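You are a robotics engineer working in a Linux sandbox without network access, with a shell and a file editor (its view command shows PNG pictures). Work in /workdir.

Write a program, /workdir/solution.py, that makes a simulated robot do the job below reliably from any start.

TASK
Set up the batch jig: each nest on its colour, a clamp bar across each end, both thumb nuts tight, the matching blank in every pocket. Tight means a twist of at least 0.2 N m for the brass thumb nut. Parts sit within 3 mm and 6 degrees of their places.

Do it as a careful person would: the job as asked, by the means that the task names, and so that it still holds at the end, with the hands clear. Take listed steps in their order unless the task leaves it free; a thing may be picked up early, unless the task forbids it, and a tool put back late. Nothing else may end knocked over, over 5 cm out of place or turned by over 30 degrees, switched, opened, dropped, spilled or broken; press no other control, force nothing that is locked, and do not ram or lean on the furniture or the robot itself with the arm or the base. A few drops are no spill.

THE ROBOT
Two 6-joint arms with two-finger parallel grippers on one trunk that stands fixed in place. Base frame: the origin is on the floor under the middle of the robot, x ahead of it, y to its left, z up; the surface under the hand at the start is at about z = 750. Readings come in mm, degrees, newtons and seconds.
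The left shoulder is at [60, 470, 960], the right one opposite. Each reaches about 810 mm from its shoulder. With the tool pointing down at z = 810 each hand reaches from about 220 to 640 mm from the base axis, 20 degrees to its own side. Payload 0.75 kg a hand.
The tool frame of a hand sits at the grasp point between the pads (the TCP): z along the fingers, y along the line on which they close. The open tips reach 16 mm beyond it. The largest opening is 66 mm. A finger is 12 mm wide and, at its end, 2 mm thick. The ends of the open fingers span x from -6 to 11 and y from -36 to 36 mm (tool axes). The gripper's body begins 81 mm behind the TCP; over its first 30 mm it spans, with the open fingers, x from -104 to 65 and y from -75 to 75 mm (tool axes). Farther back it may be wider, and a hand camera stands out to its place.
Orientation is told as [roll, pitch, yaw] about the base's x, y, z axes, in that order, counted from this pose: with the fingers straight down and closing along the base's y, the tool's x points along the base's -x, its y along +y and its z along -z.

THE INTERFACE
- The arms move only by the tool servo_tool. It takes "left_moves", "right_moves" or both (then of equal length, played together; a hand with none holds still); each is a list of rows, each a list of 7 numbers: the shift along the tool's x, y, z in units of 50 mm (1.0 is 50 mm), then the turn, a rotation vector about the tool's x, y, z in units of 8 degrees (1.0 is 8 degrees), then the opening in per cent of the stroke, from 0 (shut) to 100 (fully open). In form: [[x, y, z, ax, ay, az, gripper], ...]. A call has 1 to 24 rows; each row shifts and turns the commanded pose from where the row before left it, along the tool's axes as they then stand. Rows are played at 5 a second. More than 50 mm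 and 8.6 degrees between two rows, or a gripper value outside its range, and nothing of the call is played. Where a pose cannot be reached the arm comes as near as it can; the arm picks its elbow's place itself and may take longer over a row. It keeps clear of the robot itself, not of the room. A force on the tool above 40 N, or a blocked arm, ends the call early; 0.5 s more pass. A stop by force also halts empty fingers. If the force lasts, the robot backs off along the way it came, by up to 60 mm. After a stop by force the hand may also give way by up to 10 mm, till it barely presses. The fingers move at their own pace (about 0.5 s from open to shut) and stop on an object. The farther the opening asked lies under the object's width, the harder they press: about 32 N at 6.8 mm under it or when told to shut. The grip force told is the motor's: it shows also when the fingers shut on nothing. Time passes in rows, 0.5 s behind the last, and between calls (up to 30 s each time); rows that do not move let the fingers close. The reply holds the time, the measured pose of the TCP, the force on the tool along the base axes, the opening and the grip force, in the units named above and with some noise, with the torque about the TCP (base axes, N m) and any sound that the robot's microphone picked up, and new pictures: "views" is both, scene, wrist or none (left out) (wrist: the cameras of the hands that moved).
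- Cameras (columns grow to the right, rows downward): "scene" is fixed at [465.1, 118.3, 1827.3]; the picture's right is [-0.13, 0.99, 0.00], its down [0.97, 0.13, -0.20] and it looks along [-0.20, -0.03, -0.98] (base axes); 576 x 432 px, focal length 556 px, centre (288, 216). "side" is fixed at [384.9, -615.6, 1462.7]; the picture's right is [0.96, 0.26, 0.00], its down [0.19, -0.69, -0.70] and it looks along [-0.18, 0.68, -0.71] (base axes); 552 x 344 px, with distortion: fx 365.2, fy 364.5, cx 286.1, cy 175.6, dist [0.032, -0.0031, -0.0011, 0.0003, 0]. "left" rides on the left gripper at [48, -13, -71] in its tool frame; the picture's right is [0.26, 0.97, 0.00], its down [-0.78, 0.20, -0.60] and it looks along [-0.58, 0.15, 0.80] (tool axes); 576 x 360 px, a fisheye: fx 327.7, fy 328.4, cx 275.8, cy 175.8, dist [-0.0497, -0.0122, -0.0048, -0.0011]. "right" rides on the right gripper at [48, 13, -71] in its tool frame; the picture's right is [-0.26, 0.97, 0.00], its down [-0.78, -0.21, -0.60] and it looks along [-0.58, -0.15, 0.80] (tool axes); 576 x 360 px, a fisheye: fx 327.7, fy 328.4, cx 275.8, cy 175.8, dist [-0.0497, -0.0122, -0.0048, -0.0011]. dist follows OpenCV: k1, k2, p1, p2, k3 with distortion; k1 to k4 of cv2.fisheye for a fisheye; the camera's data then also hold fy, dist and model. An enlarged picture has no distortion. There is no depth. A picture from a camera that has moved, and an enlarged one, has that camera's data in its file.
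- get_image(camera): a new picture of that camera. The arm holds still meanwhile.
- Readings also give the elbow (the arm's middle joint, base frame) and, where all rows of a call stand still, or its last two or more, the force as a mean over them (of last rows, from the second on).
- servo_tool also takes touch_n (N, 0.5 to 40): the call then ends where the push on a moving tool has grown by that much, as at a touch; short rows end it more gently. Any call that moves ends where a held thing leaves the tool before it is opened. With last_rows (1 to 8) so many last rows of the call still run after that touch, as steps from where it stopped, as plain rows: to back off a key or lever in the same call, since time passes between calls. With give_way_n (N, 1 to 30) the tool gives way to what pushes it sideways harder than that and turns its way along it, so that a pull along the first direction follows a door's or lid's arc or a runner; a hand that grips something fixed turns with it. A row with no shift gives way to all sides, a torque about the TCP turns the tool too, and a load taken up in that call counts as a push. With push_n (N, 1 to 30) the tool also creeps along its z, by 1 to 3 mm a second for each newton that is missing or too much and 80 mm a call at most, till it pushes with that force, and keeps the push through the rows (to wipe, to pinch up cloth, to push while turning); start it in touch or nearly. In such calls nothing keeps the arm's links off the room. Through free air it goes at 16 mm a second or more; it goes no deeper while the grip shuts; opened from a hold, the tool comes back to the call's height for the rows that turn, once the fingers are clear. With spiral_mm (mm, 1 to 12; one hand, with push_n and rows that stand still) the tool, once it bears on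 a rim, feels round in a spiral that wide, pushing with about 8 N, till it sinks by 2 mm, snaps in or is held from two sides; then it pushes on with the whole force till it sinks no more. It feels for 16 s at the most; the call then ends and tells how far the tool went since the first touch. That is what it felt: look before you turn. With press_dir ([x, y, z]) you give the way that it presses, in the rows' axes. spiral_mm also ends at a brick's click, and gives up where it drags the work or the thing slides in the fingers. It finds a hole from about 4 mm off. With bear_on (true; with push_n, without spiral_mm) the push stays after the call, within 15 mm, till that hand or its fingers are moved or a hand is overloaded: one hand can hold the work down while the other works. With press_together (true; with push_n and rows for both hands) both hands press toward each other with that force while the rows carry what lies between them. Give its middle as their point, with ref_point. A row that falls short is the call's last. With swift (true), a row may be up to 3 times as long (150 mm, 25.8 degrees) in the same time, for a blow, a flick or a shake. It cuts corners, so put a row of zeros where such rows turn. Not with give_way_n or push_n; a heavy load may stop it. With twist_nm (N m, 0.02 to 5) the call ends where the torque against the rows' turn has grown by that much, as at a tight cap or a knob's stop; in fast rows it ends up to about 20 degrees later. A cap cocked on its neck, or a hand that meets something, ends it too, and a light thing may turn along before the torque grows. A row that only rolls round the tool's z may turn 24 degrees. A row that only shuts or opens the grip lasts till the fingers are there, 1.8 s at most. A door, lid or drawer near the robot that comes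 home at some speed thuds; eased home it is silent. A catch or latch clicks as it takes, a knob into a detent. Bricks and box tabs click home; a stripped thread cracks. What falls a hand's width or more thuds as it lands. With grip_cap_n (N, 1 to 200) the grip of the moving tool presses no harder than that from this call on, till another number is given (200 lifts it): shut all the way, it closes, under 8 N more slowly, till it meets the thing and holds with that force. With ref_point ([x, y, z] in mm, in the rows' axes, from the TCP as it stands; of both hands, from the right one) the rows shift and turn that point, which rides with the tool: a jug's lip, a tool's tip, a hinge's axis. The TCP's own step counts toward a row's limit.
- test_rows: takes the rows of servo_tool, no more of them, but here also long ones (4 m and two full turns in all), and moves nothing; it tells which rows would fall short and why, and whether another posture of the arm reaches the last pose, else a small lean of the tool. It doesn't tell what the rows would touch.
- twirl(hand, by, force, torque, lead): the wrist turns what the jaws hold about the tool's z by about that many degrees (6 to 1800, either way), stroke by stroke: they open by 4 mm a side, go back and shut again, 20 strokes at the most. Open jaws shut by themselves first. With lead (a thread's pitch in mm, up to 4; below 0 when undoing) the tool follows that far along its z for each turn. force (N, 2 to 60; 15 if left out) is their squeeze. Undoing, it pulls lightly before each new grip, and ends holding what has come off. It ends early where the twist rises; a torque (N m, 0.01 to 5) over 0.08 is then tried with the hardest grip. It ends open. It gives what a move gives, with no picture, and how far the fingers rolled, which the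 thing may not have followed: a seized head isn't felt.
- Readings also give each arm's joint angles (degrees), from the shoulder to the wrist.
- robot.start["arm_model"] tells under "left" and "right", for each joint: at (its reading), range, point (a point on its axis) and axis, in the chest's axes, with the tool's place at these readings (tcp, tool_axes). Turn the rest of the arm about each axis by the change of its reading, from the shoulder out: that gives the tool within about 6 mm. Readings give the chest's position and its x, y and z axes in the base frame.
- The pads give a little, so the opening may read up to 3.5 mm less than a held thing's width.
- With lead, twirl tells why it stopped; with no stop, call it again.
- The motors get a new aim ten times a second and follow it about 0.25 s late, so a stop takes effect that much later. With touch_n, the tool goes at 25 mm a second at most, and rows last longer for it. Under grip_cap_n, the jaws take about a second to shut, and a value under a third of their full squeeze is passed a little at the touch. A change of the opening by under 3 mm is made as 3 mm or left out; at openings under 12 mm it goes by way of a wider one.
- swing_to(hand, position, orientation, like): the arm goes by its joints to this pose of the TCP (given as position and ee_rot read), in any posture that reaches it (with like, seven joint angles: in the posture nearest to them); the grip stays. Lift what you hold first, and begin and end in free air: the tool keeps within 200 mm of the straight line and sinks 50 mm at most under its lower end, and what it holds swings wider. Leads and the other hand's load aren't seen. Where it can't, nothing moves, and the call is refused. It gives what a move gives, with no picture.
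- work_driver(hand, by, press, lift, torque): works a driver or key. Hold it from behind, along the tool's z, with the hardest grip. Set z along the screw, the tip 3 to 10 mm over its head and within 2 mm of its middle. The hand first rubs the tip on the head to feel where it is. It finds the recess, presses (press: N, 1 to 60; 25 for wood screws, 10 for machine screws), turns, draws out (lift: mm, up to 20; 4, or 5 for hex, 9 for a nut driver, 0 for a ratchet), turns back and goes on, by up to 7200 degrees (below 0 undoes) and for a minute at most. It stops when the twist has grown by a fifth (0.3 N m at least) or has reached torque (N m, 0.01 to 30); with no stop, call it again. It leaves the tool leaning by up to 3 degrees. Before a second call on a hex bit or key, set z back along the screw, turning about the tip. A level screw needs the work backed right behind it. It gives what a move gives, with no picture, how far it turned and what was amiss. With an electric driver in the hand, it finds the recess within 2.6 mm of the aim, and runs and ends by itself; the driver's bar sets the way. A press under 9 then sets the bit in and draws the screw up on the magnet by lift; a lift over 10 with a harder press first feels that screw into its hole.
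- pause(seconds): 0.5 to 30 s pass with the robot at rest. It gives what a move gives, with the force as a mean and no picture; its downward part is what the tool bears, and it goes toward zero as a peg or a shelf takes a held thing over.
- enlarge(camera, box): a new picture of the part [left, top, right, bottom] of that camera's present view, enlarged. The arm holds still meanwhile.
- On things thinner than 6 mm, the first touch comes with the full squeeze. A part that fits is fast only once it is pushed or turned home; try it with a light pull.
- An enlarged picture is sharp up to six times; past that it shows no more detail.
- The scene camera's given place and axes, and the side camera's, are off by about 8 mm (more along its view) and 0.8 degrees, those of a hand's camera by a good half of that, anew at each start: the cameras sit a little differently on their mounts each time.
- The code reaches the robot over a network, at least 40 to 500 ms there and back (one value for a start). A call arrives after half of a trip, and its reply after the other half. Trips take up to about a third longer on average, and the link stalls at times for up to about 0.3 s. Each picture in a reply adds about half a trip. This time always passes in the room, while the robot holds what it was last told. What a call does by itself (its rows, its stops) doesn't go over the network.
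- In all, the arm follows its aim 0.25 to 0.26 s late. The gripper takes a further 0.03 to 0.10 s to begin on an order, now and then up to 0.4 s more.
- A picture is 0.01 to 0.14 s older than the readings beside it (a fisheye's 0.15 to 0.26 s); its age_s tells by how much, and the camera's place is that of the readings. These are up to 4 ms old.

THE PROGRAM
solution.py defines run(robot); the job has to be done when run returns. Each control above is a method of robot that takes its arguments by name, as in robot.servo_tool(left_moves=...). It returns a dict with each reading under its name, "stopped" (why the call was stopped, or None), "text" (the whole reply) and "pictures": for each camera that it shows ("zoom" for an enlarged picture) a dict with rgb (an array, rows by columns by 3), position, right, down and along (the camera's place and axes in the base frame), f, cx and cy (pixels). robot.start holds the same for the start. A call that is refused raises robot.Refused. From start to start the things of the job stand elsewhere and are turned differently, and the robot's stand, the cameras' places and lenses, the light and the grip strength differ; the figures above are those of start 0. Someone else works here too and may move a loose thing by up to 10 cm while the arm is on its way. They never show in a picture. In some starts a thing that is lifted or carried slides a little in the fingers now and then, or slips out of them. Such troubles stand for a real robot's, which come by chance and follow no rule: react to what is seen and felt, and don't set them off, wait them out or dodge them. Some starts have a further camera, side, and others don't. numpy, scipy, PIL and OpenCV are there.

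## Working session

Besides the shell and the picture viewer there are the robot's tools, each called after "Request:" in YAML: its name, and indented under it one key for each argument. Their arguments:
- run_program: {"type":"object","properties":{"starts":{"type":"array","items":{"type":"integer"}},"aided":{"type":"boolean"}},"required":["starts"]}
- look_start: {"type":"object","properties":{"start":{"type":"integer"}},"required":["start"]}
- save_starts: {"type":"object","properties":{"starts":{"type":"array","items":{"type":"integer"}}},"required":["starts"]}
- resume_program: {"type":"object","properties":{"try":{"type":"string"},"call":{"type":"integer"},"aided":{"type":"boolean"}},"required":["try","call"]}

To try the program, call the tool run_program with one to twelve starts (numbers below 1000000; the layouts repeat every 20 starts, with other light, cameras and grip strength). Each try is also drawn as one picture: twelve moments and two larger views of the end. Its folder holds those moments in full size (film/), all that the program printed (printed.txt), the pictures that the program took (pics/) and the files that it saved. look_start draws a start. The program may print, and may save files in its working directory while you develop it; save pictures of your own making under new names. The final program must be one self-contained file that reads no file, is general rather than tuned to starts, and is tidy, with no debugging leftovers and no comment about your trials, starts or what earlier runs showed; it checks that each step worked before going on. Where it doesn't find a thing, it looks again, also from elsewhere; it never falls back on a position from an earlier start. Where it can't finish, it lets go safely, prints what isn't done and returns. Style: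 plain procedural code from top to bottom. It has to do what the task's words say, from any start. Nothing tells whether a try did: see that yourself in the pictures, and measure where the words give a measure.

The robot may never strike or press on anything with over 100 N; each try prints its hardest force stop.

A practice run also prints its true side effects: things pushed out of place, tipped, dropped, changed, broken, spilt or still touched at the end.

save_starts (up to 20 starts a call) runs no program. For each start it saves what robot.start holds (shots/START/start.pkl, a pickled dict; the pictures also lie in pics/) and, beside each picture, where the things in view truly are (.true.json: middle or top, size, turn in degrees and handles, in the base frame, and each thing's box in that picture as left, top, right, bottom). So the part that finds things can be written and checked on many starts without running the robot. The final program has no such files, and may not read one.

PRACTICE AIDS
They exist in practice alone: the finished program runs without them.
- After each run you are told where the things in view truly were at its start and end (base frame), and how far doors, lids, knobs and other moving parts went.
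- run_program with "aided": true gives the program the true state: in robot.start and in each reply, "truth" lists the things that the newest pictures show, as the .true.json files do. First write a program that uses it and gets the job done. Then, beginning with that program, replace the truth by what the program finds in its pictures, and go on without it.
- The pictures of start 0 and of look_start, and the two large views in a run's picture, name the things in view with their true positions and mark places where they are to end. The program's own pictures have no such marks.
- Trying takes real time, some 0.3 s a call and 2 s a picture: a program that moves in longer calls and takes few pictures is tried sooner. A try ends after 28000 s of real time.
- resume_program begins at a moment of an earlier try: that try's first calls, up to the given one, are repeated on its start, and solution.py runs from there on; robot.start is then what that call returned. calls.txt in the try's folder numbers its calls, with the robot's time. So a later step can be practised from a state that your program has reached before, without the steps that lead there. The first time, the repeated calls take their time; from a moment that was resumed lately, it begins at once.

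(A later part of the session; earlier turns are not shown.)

View /workdir/view/a.png

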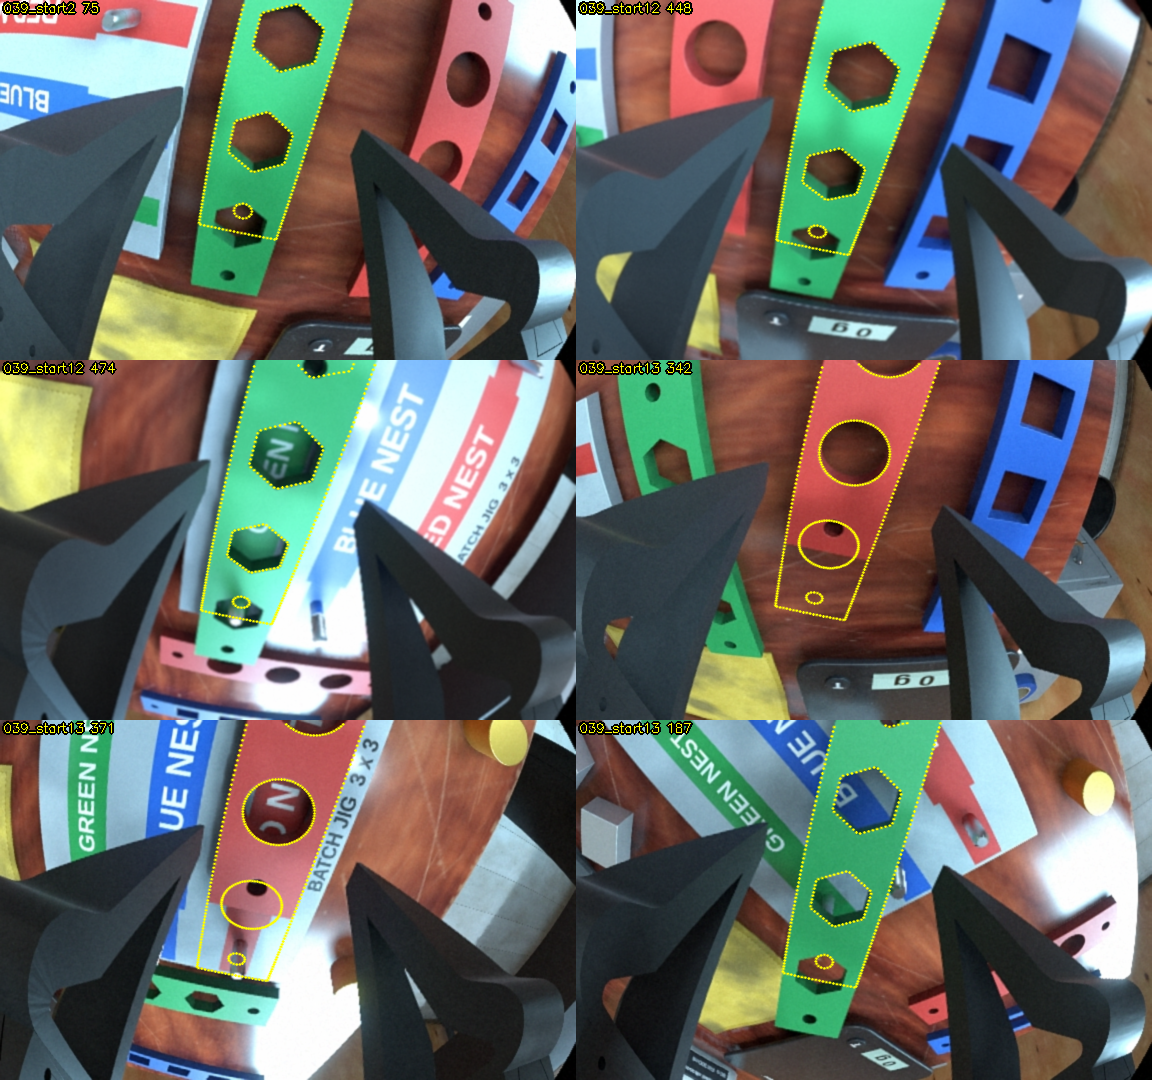

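```bash
cd /workdir; ls; wc -l src/*.py; cmp solution.py dev/jig_037.py && echo same; cat src/a_head.py src/b_shapes.py
```

```text
__pycache__
dev
dev_solution.py
jig.py
pics
resume.txt
runs
shots
solution.py
src
start0
tools
view
   77 src/a_head.py
  183 src/b_shapes.py
  262 src/c_vision.py
  276 src/d_arms.py
  114 src/e_calibrate.py
  211 src/f_survey.py
  167 src/g_plan.py
  125 src/h_handle.py
  253 src/i_seat.py
   96 src/j_job.py
 1764 total
same
"""Set up the batch jig: nests, clamp bars, thumb nuts, blanks.

The fixed camera finds the things. Each arm is calibrated on the jig with its hand camera, and
every grip and every insertion is aimed by fitting edge models of the parts to hand pictures.
Lengths are in mm, angles in degrees; poses are 4 x 4 matrices in a frame whose table is level.
"""
import itertools
from types import SimpleNamespace as Record

import cv2
import numpy as np
from numpy.linalg import inv, norm
from scipy.optimize import least_squares
from scipy.spatial import ConvexHull
from scipy.spatial.transform import Rotation


class Trouble(Exception):
    """A step did not go as it should; the table has to be looked over again."""


# ---------------------------------------------------------------- poses

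def frame(axes, origin=(0, 0, 0)):
    pose = np.eye(4)
    pose[:3, :3], pose[:3, 3] = axes, origin
    return pose


def shift(x=0, y=0, z=0):
    return frame(np.eye(3), (x, y, z))


def turn(axis, angle):
    i, j = {'x': (1, 2), 'y': (2, 0), 'z': (0, 1)}[axis]
    pose = np.eye(4)
    pose[i, i] = pose[j, j] = np.cos(np.radians(angle))
    pose[j, i] = np.sin(np.radians(angle))
    pose[i, j] = -pose[j, i]
    return pose


def from_six(six):
    """The pose of a shift and a rotation vector."""
    return frame(Rotation.from_rotvec(six[3:], degrees=True).as_matrix(), six[:3])


def to_six(pose):
    return np.r_[pose[:3, 3], Rotation.from_matrix(pose[:3, :3]).as_rotvec(degrees=True)]


def apply(pose, points):
    return points @ pose[:3, :3].T + pose[:3, 3]


def heading(pose):
    return np.degrees(np.arctan2(pose[1, 0], pose[0, 0]))


def tilt(pose):
    return np.degrees(np.arccos(np.clip(pose[2, 2], -1, 1)))


def level(pose, z):
    """The same place and heading, lying flat at height z."""
    return shift(*pose[:2, 3], z) @ turn('z', heading(pose))


def apart(a, b):
    return norm(a[:2, 3] - b[:2, 3])


def cast(eye, points, z):
    """Where the lines of sight through the points are at height z."""
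    return eye + (points - eye) * (z - eye[2]) / (points[..., 2:] - eye[2])


# ---------------------------------------------------------------- shapes

def polygon(corners, across):
    a = 2 * np.pi * np.arange(corners) / corners
    return across / 2 * np.c_[np.cos(a), np.sin(a)]


def circle(diameter):
    return polygon(40 if diameter > 15 else 16, diameter)


def hexagon(across_flats):
    return polygon(6, across_flats / np.cos(np.pi / 6))


def rectangle(length, width):
    return np.array([[1, -1], [1, 1], [-1, 1], [-1, -1]]) * [length / 2, width / 2]


def layer(outline, z):
    return np.c_[outline, np.full(len(outline), z)]


def edge_samples(a, b, face1, face2, step):
    """Rows of point, direction and the two face normals along the edge from a to b."""
    count = int(np.ceil(norm(b - a) / step))
    points = a + np.outer((np.arange(count) + 0.5) / count, b - a)
    return np.hstack([points, np.tile(np.r_[(b - a) / norm(b - a), face1, face2], (count, 1))])


def solid(corners, step=2.0, marks=(), fillet=0.5, face=1):
    """A convex body; marks are the outlines of holes and prints on its top, or on face -1, its foot."""
    hull = ConvexHull(corners)
    normals, edges = hull.equations[:, :3], []
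    for f, k in itertools.product(range(len(normals)), range(3)):
        g = hull.neighbors[f, k]
        if g > f and normals[f] @ normals[g] < 0.999:
            a, b = corners[np.delete(hull.simplices[f], k)]
            inset = 0.29 * fillet * (normals[f] + normals[g]) * (normals[f] @ normals[g] < 0.3)
            edges.append(edge_samples(a - inset, b - inset, normals[f], normals[g], step))
    up = np.array([0.0, 0, face])
    for outline in marks:
        ring = layer(outline, face * (corners @ up).max())
        edges += [edge_samples(a, b, up, 0 * up, step) for a, b in zip(ring, np.roll(ring, -1, 0))]
    return Record(corners=corners, planes=np.unique(hull.equations.round(4), axis=0),
                  edges=np.vstack(edges))


def prism(outline, low, high, **more):
    return solid(np.vstack([layer(outline, low), layer(outline, high)]), **more)


def patches(colour, xs, ys, z):
    return colour, layer(np.array(list(itertools.product(xs, ys)), float), z)


def kind(solids, paint, symmetry, height, width=0, pinch=0, offsets=(0,), fallen=()):
    """symmetry: the turn that leaves it the same; width: across the grip; pinch: the height
    of the finger tips over its foot; offsets: where along its length it may be taken;
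    fallen: the other ways in which it can lie."""
    return Record(solids=solids, paint=paint, symmetry=symmetry, height=height, width=width,
                  pinch=pinch, offsets=offsets, rests=[np.eye(4), *fallen])


def tipped(angle, pivot, height):
    """How a part lies that is tipped by angle, with the pivot on its axis at this height over the table."""
    return shift(z=height) @ turn('y', angle) @ shift(z=-pivot)


def nest_kind(colour, pocket):
    marks = [pocket + [x, 0] for x in POCKETS] + [circle(9) + [x, 0] for x in (-PIN, PIN)]
    return kind([prism(rectangle(196, 41), 0, 10, marks=marks)],
                [patches(colour, (-70, -23.5, 23.5, 70), (-14, -7, 0, 7, 14), 10)],
                180, 10, 41, 1.5, (0, -24, -45, -70))


def blank_kind(colour, outline, symmetry, width, fallen=()):
    spots = np.linspace(-6, 6, 5)
    return kind([prism(outline, 0, 24, step=1.2)], [patches(colour, spots, spots, 24)],
                symmetry, 24, width, 12, fallen=fallen)


def jig_kind():
    half = np.array([[110.5, -8.6], [110.5, 8.6], [68, 8.6], [68, 11.8], [-68, 11.8], [-68, 8.6]])
    stripes = [np.vstack([half, -half]) + [0, y] for y in ROWS.values()]
    solids = [prism(rectangle(226, 156), 0, PLATE, marks=stripes, step=3)]
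    for x, y in itertools.product((-PIN, PIN), ROWS.values()):
        top, tip = (39, 4.6) if y else (STUD, 6.4)
        rings = [layer(polygon(12, d) + [x, y], z) for d, z in ((8, PLATE), (8, top - 3), (tip, top))]
        solids.append(solid(np.vstack(rings), step=6))
    paint = [patches(colour, (-104, -97, -72, 72, 97, 104), (y - 4, y + 4), PLATE)
             for colour, y in ROWS.items()]
    return kind(solids, paint, 360, PLATE)


def nut_kind():
    head = [layer(circle(d), z) for d, z in ((26.3, 9), (26.3, 19.5), (24.1, 21))]
    solids = [solid(np.vstack(head), 1.2, [circle(8.85)], fillet=0),
              prism(circle(16), 0, 9, marks=[circle(8.85)], face=-1)]
    return kind(solids, [('brass', layer(circle(14), 21))], 0, 21, 26, 10,
                fallen=[tipped(90, 15, 13), tipped(180, 10.5, 10.5), tipped(61.5, 10.5, 12)])


TABLE = 750.0
PLATE, STUD = 14.0, 42.0                    # heights over the table
PIN, POCKETS = 84.0, (-47.0, 0.0, 47.0)     # places along a nest
ROWS = {'red': -45.0, 'green': 45.0, 'blue': 0.0}
BLANKS = {'seal': 'red', 'hexagon': 'green', 'cube': 'blue'}
KINDS = {
    'jig': jig_kind(),
    'red nest': nest_kind('red', circle(28)),
    'green nest': nest_kind('green', hexagon(25.6)),
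    'blue nest': nest_kind('blue', rectangle(25, 25)),
    'bar': kind([prism(rectangle(118, 18), 0, 10,
                       marks=[circle(9.4) + [y, 0] for y in ROWS.values()])],
                [patches('black', (-33, -22, -12, 12, 22, 33), (-4, 0, 4), 10)],
                180, 10, 18, 1.5, (0, -22, -40)),
    'nut': nut_kind(),
    'seal': blank_kind('brass', circle(27), 0, 27, [tipped(90, 12, 13.5)]),
    'hexagon': blank_kind('copper', hexagon(24.6), 60, 24.6, [tipped(90, 12, 12.3) @ turn('z', 30)]),
    'cube': blank_kind('steel', rectangle(24, 24), 90, 24),
}


def bodies(name, pose):
    return [(pose, body) for body in KINDS[name].solids]


def middle(name, pose):
    return apply(pose, np.array([0, 0, KINDS[name].height / 2]))


def alike(name, pose):
    """The poses in which a part looks and fits the same."""
    ends = [pose]
    if tilt(pose) > 45 and name != 'nut':
        ends.append(pose @ shift(z=KINDS[name].height) @ turn('x', 180))
    return [end @ turn('z', a) for end in ends for a in range(0, 360, KINDS[name].symmetry or 15)]


def nearest_alike(name, pose, like):
    """The same pose of a part, turned by its symmetry to come nearest to the other."""
    angle, step = heading(inv(like) @ pose), KINDS[name].symmetry
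    return pose @ turn('z', -(step * np.round(angle / step) if step else angle))


def settled(name, pose, eye):
    """The nearest pose in which a part rests on the table, on the same line of sight."""
    way, rest = min(itertools.product(alike(name, pose), KINDS[name].rests), key=lambda p: tilt(p[0] @ inv(p[1])))
    flat = level(way @ inv(rest), TABLE) @ rest
    return shift(*(cast(eye, middle(name, pose), middle(name, flat)[2]) - middle(name, flat))) @ flat


def finger_solids():
    """The wedge and the knuckle of the finger on the +y side, at an opening of zero."""
    wedge = np.array([[-1.6, 0, 16], [8.4, 0, 16], [-1.6, 1.6, 16], [8.4, 1.6, 16],
                      [-17.1, 4.05, -30], [17.2, 5, -30], [-17.1, 21, -30], [17.8, 21, -30]])
    profile = [(-18, -30), (18, -30), (28, -42), (32, -52), (30, -75), (-28, -75)]
    knuckle = np.array([[x, y, z] for x, z in profile for y in (4.5, 21 - (z + 30) / 3)], float)
    return [solid(wedge, 1.5, fillet=0), solid(knuckle, 5, fillet=0)]


FINGER = finger_solids()
PAD = 3.2       # the middle of the finger tips along the tool's x
HOUSING = np.vstack([solid(np.array(list(itertools.product(*box)), float), 8).edges[:, :3] for box in (
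    ((-28, 28), (-76, 76), (-99, -79)), ((40, 66), (-23, 23), (-100, -72)),
    ((-110, -68), (-21, 21), (-138, -97)), ((-36, 36), (-36, 36), (-230, -99)))])


def fingers(tool, gap):
    return [(tool @ np.diag([1, side, 1, 1]) @ shift(y=gap / 2), body)
            for side in (1, -1) for body in FINGER]


def outline_points(model):
    return np.vstack([apply(pose, np.vstack([body.corners, body.edges[::2, :3]]))
                      for pose, body in model])


def hand_points(gap):
    return np.vstack([outline_points(fingers(np.eye(4), gap)), HOUSING])
```

```bash
cd /workdir; cat src/c_vision.py src/d_arms.py
```

```text
# ---------------------------------------------------------------- pictures

SWELL = 0.4    # pixels


def make_view(picture, pose=None):
    """A picture with its lens and its camera's pose; clear marks the pixels that may be used."""
    if pose is None:
        pose = frame(np.array([picture['right'], picture['down'], picture['along']]).T,
                     picture['position'])
    rgb = cv2.GaussianBlur(np.asarray(picture['rgb'], np.float32), (0, 0), 0.6)
    return Record(rgb=rgb, pose=pose, clear=np.pad(np.ones(np.array(rgb.shape[:2]) - 6, np.uint8), 3),
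                  centre=np.array([picture['cx'], picture['cy']]) - 0.5,
                  focal=np.array([picture['f'], picture.get('fy', picture['f'])]),
                  fisheye=picture['dist'] if picture.get('model') == 'fisheye' else None)


def project(view, points):
    local = apply(inv(view.pose), points)
    if view.fisheye is None:
        scale = 1 / np.maximum(local[..., 2], 1e-3)
    else:
        radius = np.hypot(local[..., 0], local[..., 1]) + 1e-9
        angle = np.minimum(np.arctan2(radius, local[..., 2]), 1.2)
        scale = angle * np.polyval([*view.fisheye[3::-1], 1], angle ** 2) / radius
    return local[..., :2] * scale[..., None] * view.focal + view.centre


def in_sight(view, pixels):
    columns, rows = np.moveaxis(np.clip(pixels.round(), 0, np.array(view.clear.shape[::-1]) - 1).astype(int), -1, 0)
    return view.clear[rows, columns] > 0


def blank_out(view, model):
    """The view without the pixels that show these near things, whose edges would mislead."""
    clear = view.clear.copy()
    for part in model:
        outline = cv2.convexHull(project(view, outline_points([part])).round().astype(np.int32))
        cv2.fillConvexPoly(clear, outline, 0)
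        cv2.polylines(clear, [outline], True, 0, 5)
    return Record(**dict(vars(view), clear=clear))


def sample(view, pixels):
    return cv2.remap(view.rgb, pixels.astype(np.float32), None, cv2.INTER_LINEAR,
                     borderMode=cv2.BORDER_REPLICATE)


def hidden(view, points, screens):
    """Which points have one of the (pose, solid) screens between them and the camera."""
    covered = np.zeros(len(points), bool)
    for pose, body in screens:
        local, eye = apply(inv(pose), points), apply(inv(pose), view.pose[:3, 3])
        start = local @ body.planes[:, :3].T + body.planes[:, 3]
        end = body.planes[:, :3] @ eye + body.planes[:, 3]
        crossing = start / (start - end + 1e-9)
        enter = np.where(start > end, crossing, 0).max(1)
        leave = np.where(start < end, crossing, 1).min(1)
        covered |= np.maximum(enter, 0) < np.minimum(leave, 1)
    return covered


def visible_edges(view, model, screens):
    """The edges of the model that the camera can see: points, directions, the way out of the
    body where they are its outline, and weights."""
    found = []
    for k, (pose, body) in enumerate(model):
        sight = apply(inv(pose), view.pose[:3, 3]) - body.edges[:, :3]
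        face1, face2 = body.edges[:, 6:9], body.edges[:, 9:12]
        front1, front2 = ((sight * face).sum(1) / norm(sight, axis=1) for face in (face1, face2))
        crease = (np.minimum(front1, front2) > 0.15) & ((face1 * face2).sum(1) < 0.8)
        outward = (face1 + face2) * (front1 * front2 < 0)[:, None]
        rows = np.c_[apply(pose, body.edges[:, :3]), body.edges[:, 3:6] @ pose[:3, :3].T,
                     outward @ pose[:3, :3].T, np.where(crease, 0.5, 1)]
        rows = rows[crease | ((front1 > 0) != (front2 > 0))]
        rows = rows[in_sight(view, project(view, rows[:, :3]))]
        found.append(rows[~hidden(view, rows[:, :3], model[:k] + model[k + 1:] + screens)])
    return np.hsplit(np.vstack(found), [3, 6, 9])


def edge_peaks(view, pixels, along, across, reach):
    """Places and strengths of the colour steps on a line across each edge point."""
    steps = np.arange(-reach - 1, reach + 1.01, 0.5)
    lines = pixels[:, None] + steps[:, None] * across[:, None]
    colours = sum(sample(view, lines + k * along[:, None]) for k in (-1.2, 0, 1.2)) / 3
    slope = norm(colours[:, 2:] - colours[:, :-2], axis=2)
    before, here, after = slope[:, :-2], slope[:, 1:-1], slope[:, 2:]
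    places = steps[2:-2] + 0.25 * (before - after) / np.minimum(before - 2 * here + after, -1e-6)
    peak = (here > before) & (here >= after) & in_sight(view, lines[:, 2:-2])
    return np.where(peak, places, 0), peak * here ** 2 / (here ** 2 + 50)


def fit(view, model, pose, play, screens=(), blur=4.0):
    """Move the model, a list of (pose, solid) that rides with pose, onto the picture's edges.

    play: how far each of the six coordinates may be off, in the axes of pose; blur: how many
    pixels the edges may be off at first. A seventh coordinate lets the outline swell or shrink
    a little, as light and shadow make it. Gives the new pose, the share of the edges that was
    found, and the spread that is left."""
    prior, now = np.diag(1 / np.square([*play, SWELL])), pose
    for width in np.geomspace(blur, 0.7, 2 + int(np.log2(blur) * 1.5)):
        moved = now @ inv(pose)
        points, ways, outward, trust = visible_edges(view, [(moved @ p, b) for p, b in model], list(screens))
        if len(points) < 12:
            return Record(pose=pose, share=0.0, count=0, spread=np.diag(np.square(play)))
        pixels = project(view, points)
        along = project(view, points + 0.05 * ways) - pixels
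        along /= norm(along, axis=1)[:, None] + 1e-12
        across = along[:, ::-1] * [1, -1]
        places, strength = edge_peaks(view, pixels, along, across, np.ceil(2.5 * width))
        local = apply(inv(now), points)
        nudged = [apply(now @ from_six(0.01 * e), local) for e in np.eye(6)] + [points + 0.01 * outward]
        slopes = np.stack([((project(view, p) - pixels) * across).sum(1) / 0.01 for p in nudged], 1)
        slopes[:, 6] = np.sign(slopes[:, 6].round(3))
        step, gone = np.zeros(7), np.r_[to_six(inv(pose) @ now), 0]
        for _ in range(4):
            near = strength * np.exp(-0.5 * ((places - (slopes @ step)[:, None]) / width) ** 2)
            total = near.sum(1) + 1e-9
            weight = trust[:, 0] * total / (total + 0.15)
            weight *= min(1, 40 / weight.sum()) / (0.5 * width) ** 2
            spread = inv(slopes.T @ (slopes * weight[:, None]) + prior)
            step = spread @ (slopes.T @ (weight * (near * places).sum(1) / total) - prior @ gone)
        now = now @ from_six(step[:6])
    match = (strength * np.exp(-0.5 * (places - (slopes @ step)[:, None]) ** 2)).max(1)
    return Record(pose=now, share=np.average(match, weights=trust[:, 0]), count=len(match), spread=spread[:6, :6])


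def edge_field(rgb):
    """How clear an edge each pixel lies on, times the cosine and sine of twice its direction."""
    gx, gy = (cv2.Sobel(rgb, -1, *order, scale=1 / 8) for order in ((1, 0), (0, 1)))
    strength = (gx * gx + gy * gy).sum(2) + 40
    return np.dstack([f.sum(2) / strength for f in (gy * gy - gx * gx, -2 * gx * gy)])


def plan_grid(xs, ys, z):
    return np.dstack([*np.meshgrid(xs, ys), np.full((len(ys), len(xs)), z)])


def plan_field(view, grid):
    """The edge field of the picture as it falls on a level grid of points."""
    pixels = project(view, grid)
    return edge_field(cv2.GaussianBlur(sample(view, pixels), (0, 0), 0.7)) * in_sight(view, pixels)[..., None]


def edge_match(field, points, ways, rim):
    """How well edges agree with the field at each place; points count cells from that place."""
    cells = np.clip(np.round(points[:, 1::-1]).astype(int), -rim, rim) + rim
    doubled = 2 * np.arctan2(ways[:, 1], ways[:, 0])
    pattern = np.zeros((2 * rim + 1, 2 * rim + 1, 2), np.float32)
    np.add.at(pattern, tuple(cells.T), np.c_[np.cos(doubled), np.sin(doubled)])
    return cv2.matchTemplate(field, pattern, cv2.TM_CCORR)


def sweep(view, name, z, low, high, headings, grain, count):
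    """The likeliest poses of a thing that stands at height z with its middle between low and
    high, by the edge directions in a plan view at the height of its top."""
    edges = KINDS[name].solids[0].edges
    ups, sharp = edges[:, [8, 11]], (edges[:, 6:9] * edges[:, 9:]).sum(1) < 0.9
    points, ways = np.hsplit(edges[(ups.max(1) > 0.05) & (sharp | (ups.min(1) < 0.05)), :6], 2)
    rim = int(norm(points[:, :2], axis=1).max() / grain) + 3
    xs, ys = (np.arange(a - rim * grain, b + rim * grain, grain) for a, b in zip(low, high))
    field = plan_field(view, plan_grid(xs, ys, z + points[:, 2].mean()))
    scores = [edge_match(field, apply(turn('z', a), points) / grain, apply(turn('z', a), ways), rim) for a in headings]
    best, angles = np.max(scores, 0), np.asarray(headings)[np.argmax(scores, 0)]
    peaks = np.argwhere(best == cv2.dilate(best, np.ones((9, 9), np.uint8)))
    peaks = peaks[np.argsort(-best[tuple(peaks.T)])[:count]]
    return [shift(xs[j + rim], ys[i + rim], z) @ turn('z', angles[i, j]) for i, j in peaks]


# Each colour is one or more boxes of (hue, saturation, value), from low to high.
COLOURS = {
    'red': [((-20, 0.22, 0.2), (9, 1, 1))],
    'green': [((115, 0.22, 0.15), (178, 1, 1))],
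    'blue': [((200, 0.38, 0.2), (245, 1, 1))],
    'black': [((120, 0, 0), (290, 0.55, 0.5)), ((-60, 0, 0), (300, 0.2, 0.5))],
    'brass': [((37, 0.2, 0.25), (80, 1, 1))],
    'copper': [((14, 0.2, 0.25), (40, 1, 1))],
    'steel': [((130, 0, 0.3), (250, 0.4, 1)), ((-60, 0, 0.3), (300, 0.15, 1))],
}


def has_colour(view, grid, colour):
    """Which points of a grid show this colour; glare counts as nearly right."""
    rgb = sample(view, project(view, grid)) / 255
    hsv = cv2.cvtColor(rgb, cv2.COLOR_RGB2HSV)
    hsv[..., 0] = (hsv[..., 0] + 60) % 360 - 60
    right = np.any([((hsv >= a) & (hsv <= b)).all(2) for a, b in COLOURS[colour]], 0)
    return np.maximum(right, 0.8 * (rgb[..., :2] > 0.94).all(2))


def slant_sweep(view, name, rest, spot, reach):
    """The likeliest poses, with their scores, of a small thing that lies fallen over within reach
    of the spot. Its outline depends on the line of sight, and is cast along that."""
    eye, z, rim = view.pose[:3, 3], spot[2] + middle(name, rest)[2], 36
    grid = plan_grid(*(c + np.arange(-reach - rim, reach + rim + 1) for c in spot[:2]), z)
    tint = cv2.blur(has_colour(view, grid, KINDS[name].paint[0][0]), (13, 13))[rim:-rim, rim:-rim]
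    if tint.max() < 0.15:
        return []
    field, whole, found = plan_field(view, grid), Record(**dict(vars(view), clear=np.ones_like(view.clear))), []
    for angle in range(0, 360 if tilt(rest) < 135 else 1, 12):
        pose = shift(*spot) @ turn('z', angle) @ rest
        points, ways, _, _ = visible_edges(whole, bodies(name, pose), [])
        a, b = cast(eye, points, z), cast(eye, points + 0.1 * ways, z)
        scores = edge_match(field, a - spot, b - a, rim) / len(a) * (0.4 + 0.6 * tint)
        i, j = np.unravel_index(scores.argmax(), scores.shape)
        found.append(Record(score=scores[i, j], pose=shift(j - reach, i - reach) @ pose))
    return sorted(found, key=lambda f: -f.score)[:3]


def colour_match(view, name, pose, screens=()):
    """The share of a thing's top that has the right colour; a quarter of the top has to be in view."""
    votes, count = [], 0
    if tilt(pose) > 45:
        pose = shift(*middle(name, pose)) @ shift(z=-KINDS[name].height / 2)
    for colour, spots in KINDS[name].paint:
        points = apply(pose, spots)
        seen = in_sight(view, project(view, points)) & ~hidden(view, points, screens)
        votes += list(has_colour(view, points[None], colour)[0, seen])
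        count += len(points)
    return (sum(votes) + 0.5) / (max(len(votes), count / 4) + 1)


def judge(view, name, pose, play, screens=(), blur=3.0):
    """Fit one thing, with play in the table's axes, and score it by its edges and its colour.
    A nut that stands on its head gets a bonus, as the edges of its foot hardly show."""
    anchor = shift(*pose[:3, 3])
    result = fit(view, bodies(name, pose), anchor, play, screens, blur)
    result.name, result.pose, result.seat = name, result.pose @ inv(anchor) @ pose, None
    result.score = result.share * (0.4 + 0.6 * colour_match(view, name, result.pose, screens))
    result.score *= 1.15 if name == 'nut' and tilt(pose) > 135 else 1
    return result


def encloses(thing, point, margin=0.0):
    """Whether the point lies in the box round a thing, widened by margin."""
    shape = KINDS[thing.name]
    half = np.r_[shape.solids[0].corners[:, :2].max(0), shape.height / 2]
    return bool((abs(apply(inv(thing.pose), point) - [0, 0, half[2]]) < half + margin + [0, 0, 3]).all())


def sightings(view, name, low, high, count, taken=(), z=TABLE, play=(5, 5, 0.5, 0.2, 0.2, 5), screens=()):
    """Places between low and high where the picture may show such a thing upright, best first."""
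    long = KINDS[name].symmetry >= 180
    headings = np.arange(0, 180 if long else KINDS[name].symmetry or 1, 2.5 if long else 10)
    poses = sweep(view, name, z, low, high, headings, 2 if long else 1, 4 * count)
    poses = [p for p in poses if not any(encloses(t, middle(name, p)) for t in taken)][:count]
    if name == 'jig':
        poses += [p @ turn('z', 180) for p in poses]
    return sorted((judge(view, name, p, play, screens) for p in poses), key=lambda f: -f.score)


def choose(found, wanted, least):
    """The best sightings that do not overlap, as many of each name as are wanted."""
    chosen = []
    for f in sorted(found, key=lambda f: -f.score):
        room = wanted.count(f.name) > [c.name for c in chosen].count(f.name)
        if room and f.score > least and not any(
                encloses(a, middle(b.name, b.pose), 5) for c in chosen for a, b in ((c, f), (f, c))):
            chosen.append(f)
    return chosen


# ---------------------------------------------------------------- arms

UPPER_ARM, CRANK = np.hypot(300, 59.55), np.degrees(np.arctan2(59.55, 300))
FOREARM, HAND = 300.0, 199.6
LOWEST = np.array([-160, -95, 16, -170, -102, -172])
HIGHEST = np.array([160, 68.5, 168, 170, 122, 172])
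DOWN = np.diag([-1.0, 1, -1, 1])
# A joint hangs off its aim by about SAG and stops short of it by about BAND; SLACK takes it
# well back through that play.
SAG = np.array([0, -1.15, -0.55, 0, 0, 0])
BAND = np.array([0.25, 0.7, 0.42, 0.13, 0.1, 0.3])
SLACK = np.array([1.0, 2.2, 1.5, 1.0, 1.0, 1.3])


def shoulder(side):
    return np.array([60.0, -470 * side, 960])


def forward(side, q):
    return (shift(*shoulder(side)) @ turn('z', side * q[0]) @ turn('y', q[1] + CRANK)
            @ shift(z=UPPER_ARM) @ turn('y', q[2] - CRANK - 90) @ shift(x=FOREARM)
            @ turn('x', side * q[3]) @ turn('y', q[4]) @ turn('x', side * q[5])
            @ shift(x=HAND) @ turn('y', 90))


def inverse(side, pose):
    """The two postures, one for each bend of the wrist, that give this pose of the tool."""
    x, y, z = pose[:3, 3] - HAND * pose[:3, 2] - shoulder(side)
    cosine = (x * x + y * y + z * z - UPPER_ARM ** 2 - FOREARM ** 2) / (2 * UPPER_ARM * FOREARM)
    if abs(cosine) > 1:
        return []
    bend = np.arccos(cosine)
    lift = np.arctan2(np.hypot(x, y), z) - np.arctan2(FOREARM * np.sin(bend), UPPER_ARM + FOREARM * cosine)
    swivel, lift, bend = np.degrees([np.arctan2(y, x), lift, bend])
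    w = (turn('z', swivel) @ turn('y', lift + bend - 90)).T @ pose @ turn('y', -90)
    return [np.r_[side * swivel, lift - CRANK, bend + CRANK, np.degrees([
        side * np.arctan2(s * w[1, 0], -s * w[2, 0]), s * np.arccos(np.clip(w[0, 0], -1, 1)),
        side * np.arctan2(s * w[0, 1], s * w[0, 2])])] for s in (1, -1)]


def make_arm(robot, name, side):
    mount = shift(48, 12.8 * side, -70.8) @ turn('z', 90 + 14.83 * side) @ turn('x', -36.62)
    arm = Record(robot=robot, name=name, side=side, drawn_mount=mount, mount=mount,
                 offsets=np.zeros(6), base=np.zeros(3), calibrated=False, sag=SAG,
                 held=None, hold=None, taken=None, origin=None)
    note(arm, robot.start)
    arm.aim = arm.joints
    return arm


def note(arm, reply):
    """Take over the arm's readings; the pose is read more finely than the joints."""
    axes = Rotation.from_euler('xyz', reply[arm.name + '_ee_rot'], degrees=True).as_matrix()
    rough = np.delete(reply[arm.name + '_joint angles'], 2)
    fine = inverse(arm.side, frame(axes, reply[arm.name + '_position']) @ DOWN)
    arm.joints = next((q for q in fine if abs(q - rough).max() < 3), rough)
    arm.gap = reply[arm.name + '_finger_gap']
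    arm.moment = np.array(reply[arm.name + '_moment'])


def tool_pose(arm, q=None):
    """Where the tool truly is at these readings of the joints, or at the present ones."""
    return shift(*arm.base) @ forward(arm.side, (arm.joints if q is None else q) + arm.offsets)


def postures(arm, pose):
    found = [q - arm.offsets for q in inverse(arm.side, shift(*-arm.base) @ pose)]
    return [q for q in found if (q > LOWEST).all() and (q < HIGHEST).all()]


def posture(arm, pose, like=None):
    """The joint readings for this pose that are nearest to the given or the present ones."""
    like = arm.joints if like is None else like
    found = [q for q in postures(arm, pose) if abs(q - like).max() < 100]
    if not found:
        raise Trouble('the %s arm cannot get there' % arm.name)
    return min(found, key=lambda q: abs(q - like).max())


def command(arm, control, **arguments):
    try:
        reply = control(**arguments)
    except arm.robot.Refused as reason:
        raise Trouble('a move was refused: %s' % reason)
    note(arm, reply)
    if reply['stopped']:
        arm.aim = arm.joints
    return reply


def swing(arm, target):
    """Move by the joints; a long way that is refused is gone in halves."""
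    pose = forward(arm.side, target)
    angles = Rotation.from_matrix((pose @ DOWN)[:3, :3]).as_euler('xyz', degrees=True)
    try:
        reply = command(arm, arm.robot.swing_to, hand=arm.name, position=pose[:3, 3].tolist(),
                        orientation=angles.tolist(), like=np.insert(target, 2, 0).tolist())
    except Trouble:
        if abs(target - arm.joints).max() < 40:
            raise
        swing(arm, (target + arm.joints + arm.sag) / 2)
        return swing(arm, target)
    if reply['stopped']:
        raise Trouble('the %s arm was %s' % (arm.name, reply['stopped']))
    arm.aim = target


def play_rows(arm, rows, **options):
    """Gives the reason for which the rows were stopped, if they were."""
    return command(arm, arm.robot.servo_tool, views='none', **options, **{arm.name + '_moves': rows})['stopped']


def glide(arm, way):
    """Go through a list of postures, one row for each, with the fingers shut."""
    poses = [forward(arm.side, q) for q in [arm.aim] + [q + arm.sag for q in way]]
    rows = [[*(to_six(inv(a) @ b) / np.repeat([50, 8], 3)).tolist(), 0.0] for a, b in zip(poses, poses[1:])]
    for k in range(0, len(rows), 24):
        if stopped := play_rows(arm, rows[k:k + 24]):
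            raise Trouble('the %s arm was %s' % (arm.name, stopped))
    arm.aim = way[-1] + arm.sag


def set_gap(arm, gap):
    play_rows(arm, [[0.0] * 6 + [float(min(1.5 * gap + 0.7, 100)) if gap else 0.0]])


def approach(arm, pose, tolerance=1.0, tries=3):
    """Come down to the pose with every joint moving the way it does in a descent, and lead
    each by what it stopped short, so that friction leaves the tool where it should be."""
    want = posture(arm, pose)
    above = posture(arm, shift(z=10) @ pose, want)
    way = np.where(abs(want - above) > 0.1, np.sign(want - above), np.sign(want - arm.joints))
    for _ in range(tries):
        arm.lead = arm.sag + way * BAND
        if ((want - arm.joints) * way < -0.1).any() or tool_pose(arm)[2, 3] < pose[2, 3] + 10:
            swing(arm, above + arm.lead - way * SLACK)
        swing(arm, want + arm.lead)
        miss = to_six(inv(pose) @ tool_pose(arm))
        arm.sag = np.clip(arm.sag + (want - arm.joints) * (0.35 if norm(miss[:3]) < 1.2 else 0.8), SAG - 1, SAG + 1)
        if norm(miss[:3]) < tolerance and norm(miss[3:]) < tolerance:
            break
    if norm(miss[:3]) > 6:
        raise Trouble('something is in the way of the %s hand' % arm.name)


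def lower(arm, pose):
    """Go on down after an approach; gives how far above the pose the tool stays."""
    swing(arm, posture(arm, pose) + arm.lead)
    return tool_pose(arm)[2, 3] - pose[2, 3]


def rise(arm, height):
    """Go straight up: the aims are first taken across the joints' play."""
    here, target = arm.joints, raised(arm, arm.joints, height)
    way = np.where(abs(target - here) > 0.01 * height, np.sign(target - here), 0)
    swing(arm, here + 0.15 * (target - here) + arm.sag + way * BAND)
    swing(arm, target + arm.sag + way * BAND)


def raised(arm, q, height):
    """The posture that much higher, drawn in a little where the arm is too short for it."""
    pose = shift(z=height) @ tool_pose(arm, q)
    inward = (shoulder(arm.side) - pose[:3, 3]) * [1, 1, 0]
    for share in (0, 0.01, 0.02, 0.04, 0.08, 0.15):
        for other in postures(arm, shift(*share * inward) @ pose):
            if abs(other - q).max() < 70:
                return other
    return q - [0, height / 8, 0, 0, 0, 0]


def hand_view(arm):
    command(arm, arm.robot.pause, seconds=0.5)
    picture = arm.robot.get_image(camera=arm.name)['pictures'][arm.name]
    return make_view(picture, tool_pose(arm) @ arm.mount)


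# ---------------------------------------------------------------- keeping clear

MAP_CORNER, MAP_CELLS, MAP_CELL = np.array([0.0, -900]), (450, 900), 2.0
STAND_EDGE, STAND_TOP = 173.0, 839.0      # the plate that carries the arms


def far_side(thing):
    return outline_points(bodies(thing.name, thing.pose))[:, 0].max()


def far_edge(world):
    """Behind the jig and the row of its parts stand things that are not the job's."""
    return far_side(world.jig) + world.overhang


def height_map(world, margin, without=()):
    """How high the things on the table reach, each widened by margin. Whatever may stand behind the
    job's things and well to their sides is counted as walls; in doubt they yield to a part left out."""
    heights = np.full(MAP_CELLS, TABLE, np.float32)
    edge = max([far_edge(world)] + [far_side(part) for part in without if part and world.doubt > 0.5])
    for behind, height in ((22, 25), (32, 45), (220, 300)):
        heights[int((edge + behind + 10 * world.doubt - MAP_CORNER[0]) / MAP_CELL):] = TABLE + height
    ys = MAP_CORNER[1] + MAP_CELL * np.arange(MAP_CELLS[1])
    heights[:, (ys < world.bounds[0][1] - 200) | (ys > world.bounds[1][1] + 200)] = TABLE + 200
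    heights[:int((STAND_EDGE + max(arm.base[0] for arm in world.arms) - MAP_CORNER[0]) / MAP_CELL)] = STAND_TOP
    tops = [apply(pose, body.corners) for thing in [world.jig] + world.parts
            if not any(thing is other for other in without)
            for pose, body in bodies(thing.name, thing.pose)]
    for corners in sorted(tops, key=lambda c: c[:, 2].max()):
        cells = np.round((corners[:, :2] - MAP_CORNER) / MAP_CELL).astype(np.int32)
        cv2.fillConvexPoly(heights, cv2.convexHull(cells[:, ::-1].copy()), float(corners[:, 2].max()))
    size = 2 * int(margin / MAP_CELL) + 1
    return cv2.dilate(heights, cv2.getStructuringElement(cv2.MORPH_ELLIPSE, (size, size)))


def headroom(heights, points):
    """How far the points could sink before they touch; below zero where they do."""
    cells = np.round((points[:, :2] - MAP_CORNER) / MAP_CELL).astype(int)
    return (points[:, 2] - heights[tuple(np.clip(cells, 0, np.array(MAP_CELLS) - 1).T)]).min()


def off_stand(arm, q, points):
    """How far the robot, which goes by its readings, takes the hand to be from its stand."""
    x, _, z = apply(forward(arm.side, q), points).T
    return np.maximum(x - STAND_EDGE, z - STAND_TOP).min()


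def level_way(arm, first, last):
    """Postures, a small step apart, that take a part straight and level from one posture to
    the other; none if the arm cannot follow that line."""
    start, end = tool_pose(arm, first), tool_pose(arm, last)
    for spin in heading(end @ inv(start)) + np.array([0, 360, -360]):
        shares = np.linspace(0, 1, 2 + int(max(norm((end - start)[:3, 3]) / 24, abs(spin) / 7)))
        way = [first]
        for share in shares[1:]:
            pose = frame((turn('z', share * spin) @ start)[:3, :3], (start + share * (end - start))[:3, 3])
            way += [q for q in postures(arm, pose) if abs(q - way[-1]).max() < 22][:1]
        if len(way) == len(shares) and abs(way[-1] - last).max() < 30:
            return way[1:]
    return []


def travel(world, arm, target, clearance=16):
    """Go to a posture, by way of points high enough to clear everything. A part is carried
    slowly and level where that can be done, so that it lands well if it slips."""
    heights = height_map(world, 14, [arm.held])
    points = hand_points(arm.gap)
    if arm.held:
        points = np.vstack([points, outline_points(bodies(arm.held.name, arm.hold))])
    for up, over in sorted(itertools.product((0, 15, 30, 50, 90, 140, 200), repeat=2), key=sum):
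        first, last = raised(arm, arm.joints, up), raised(arm, target, over)
        way = level_way(arm, first, last) if arm.held else []
        steps = [first, *way, last] if way else np.linspace(first, last, 3 + int(abs(first - last).max() / 4))
        if all(headroom(heights, apply(tool_pose(arm, q), points)) > clearance for q in steps):
            break
    if up:
        rise(arm, up)
    if len(way) > 2:
        glide(arm, way)
    for q in [last, target] if over else [target]:
        swing(arm, q + arm.sag)


def park(world, arm):
    """Out of the fixed camera's view and the other arm's way."""
    pose = shift(180, -540 * arm.side, 1060) @ turn('z', -30 * arm.side) @ DOWN
    target = inverse(arm.side, pose)[0]
    if abs(target - arm.joints).max() > 6:
        if world.bounds:
            travel(world, arm, target, 45)
        else:
            swing(arm, target)


def park_arms(world, but=None):
    for arm in world.arms:
        if arm is not but:
            park(world, arm)
```

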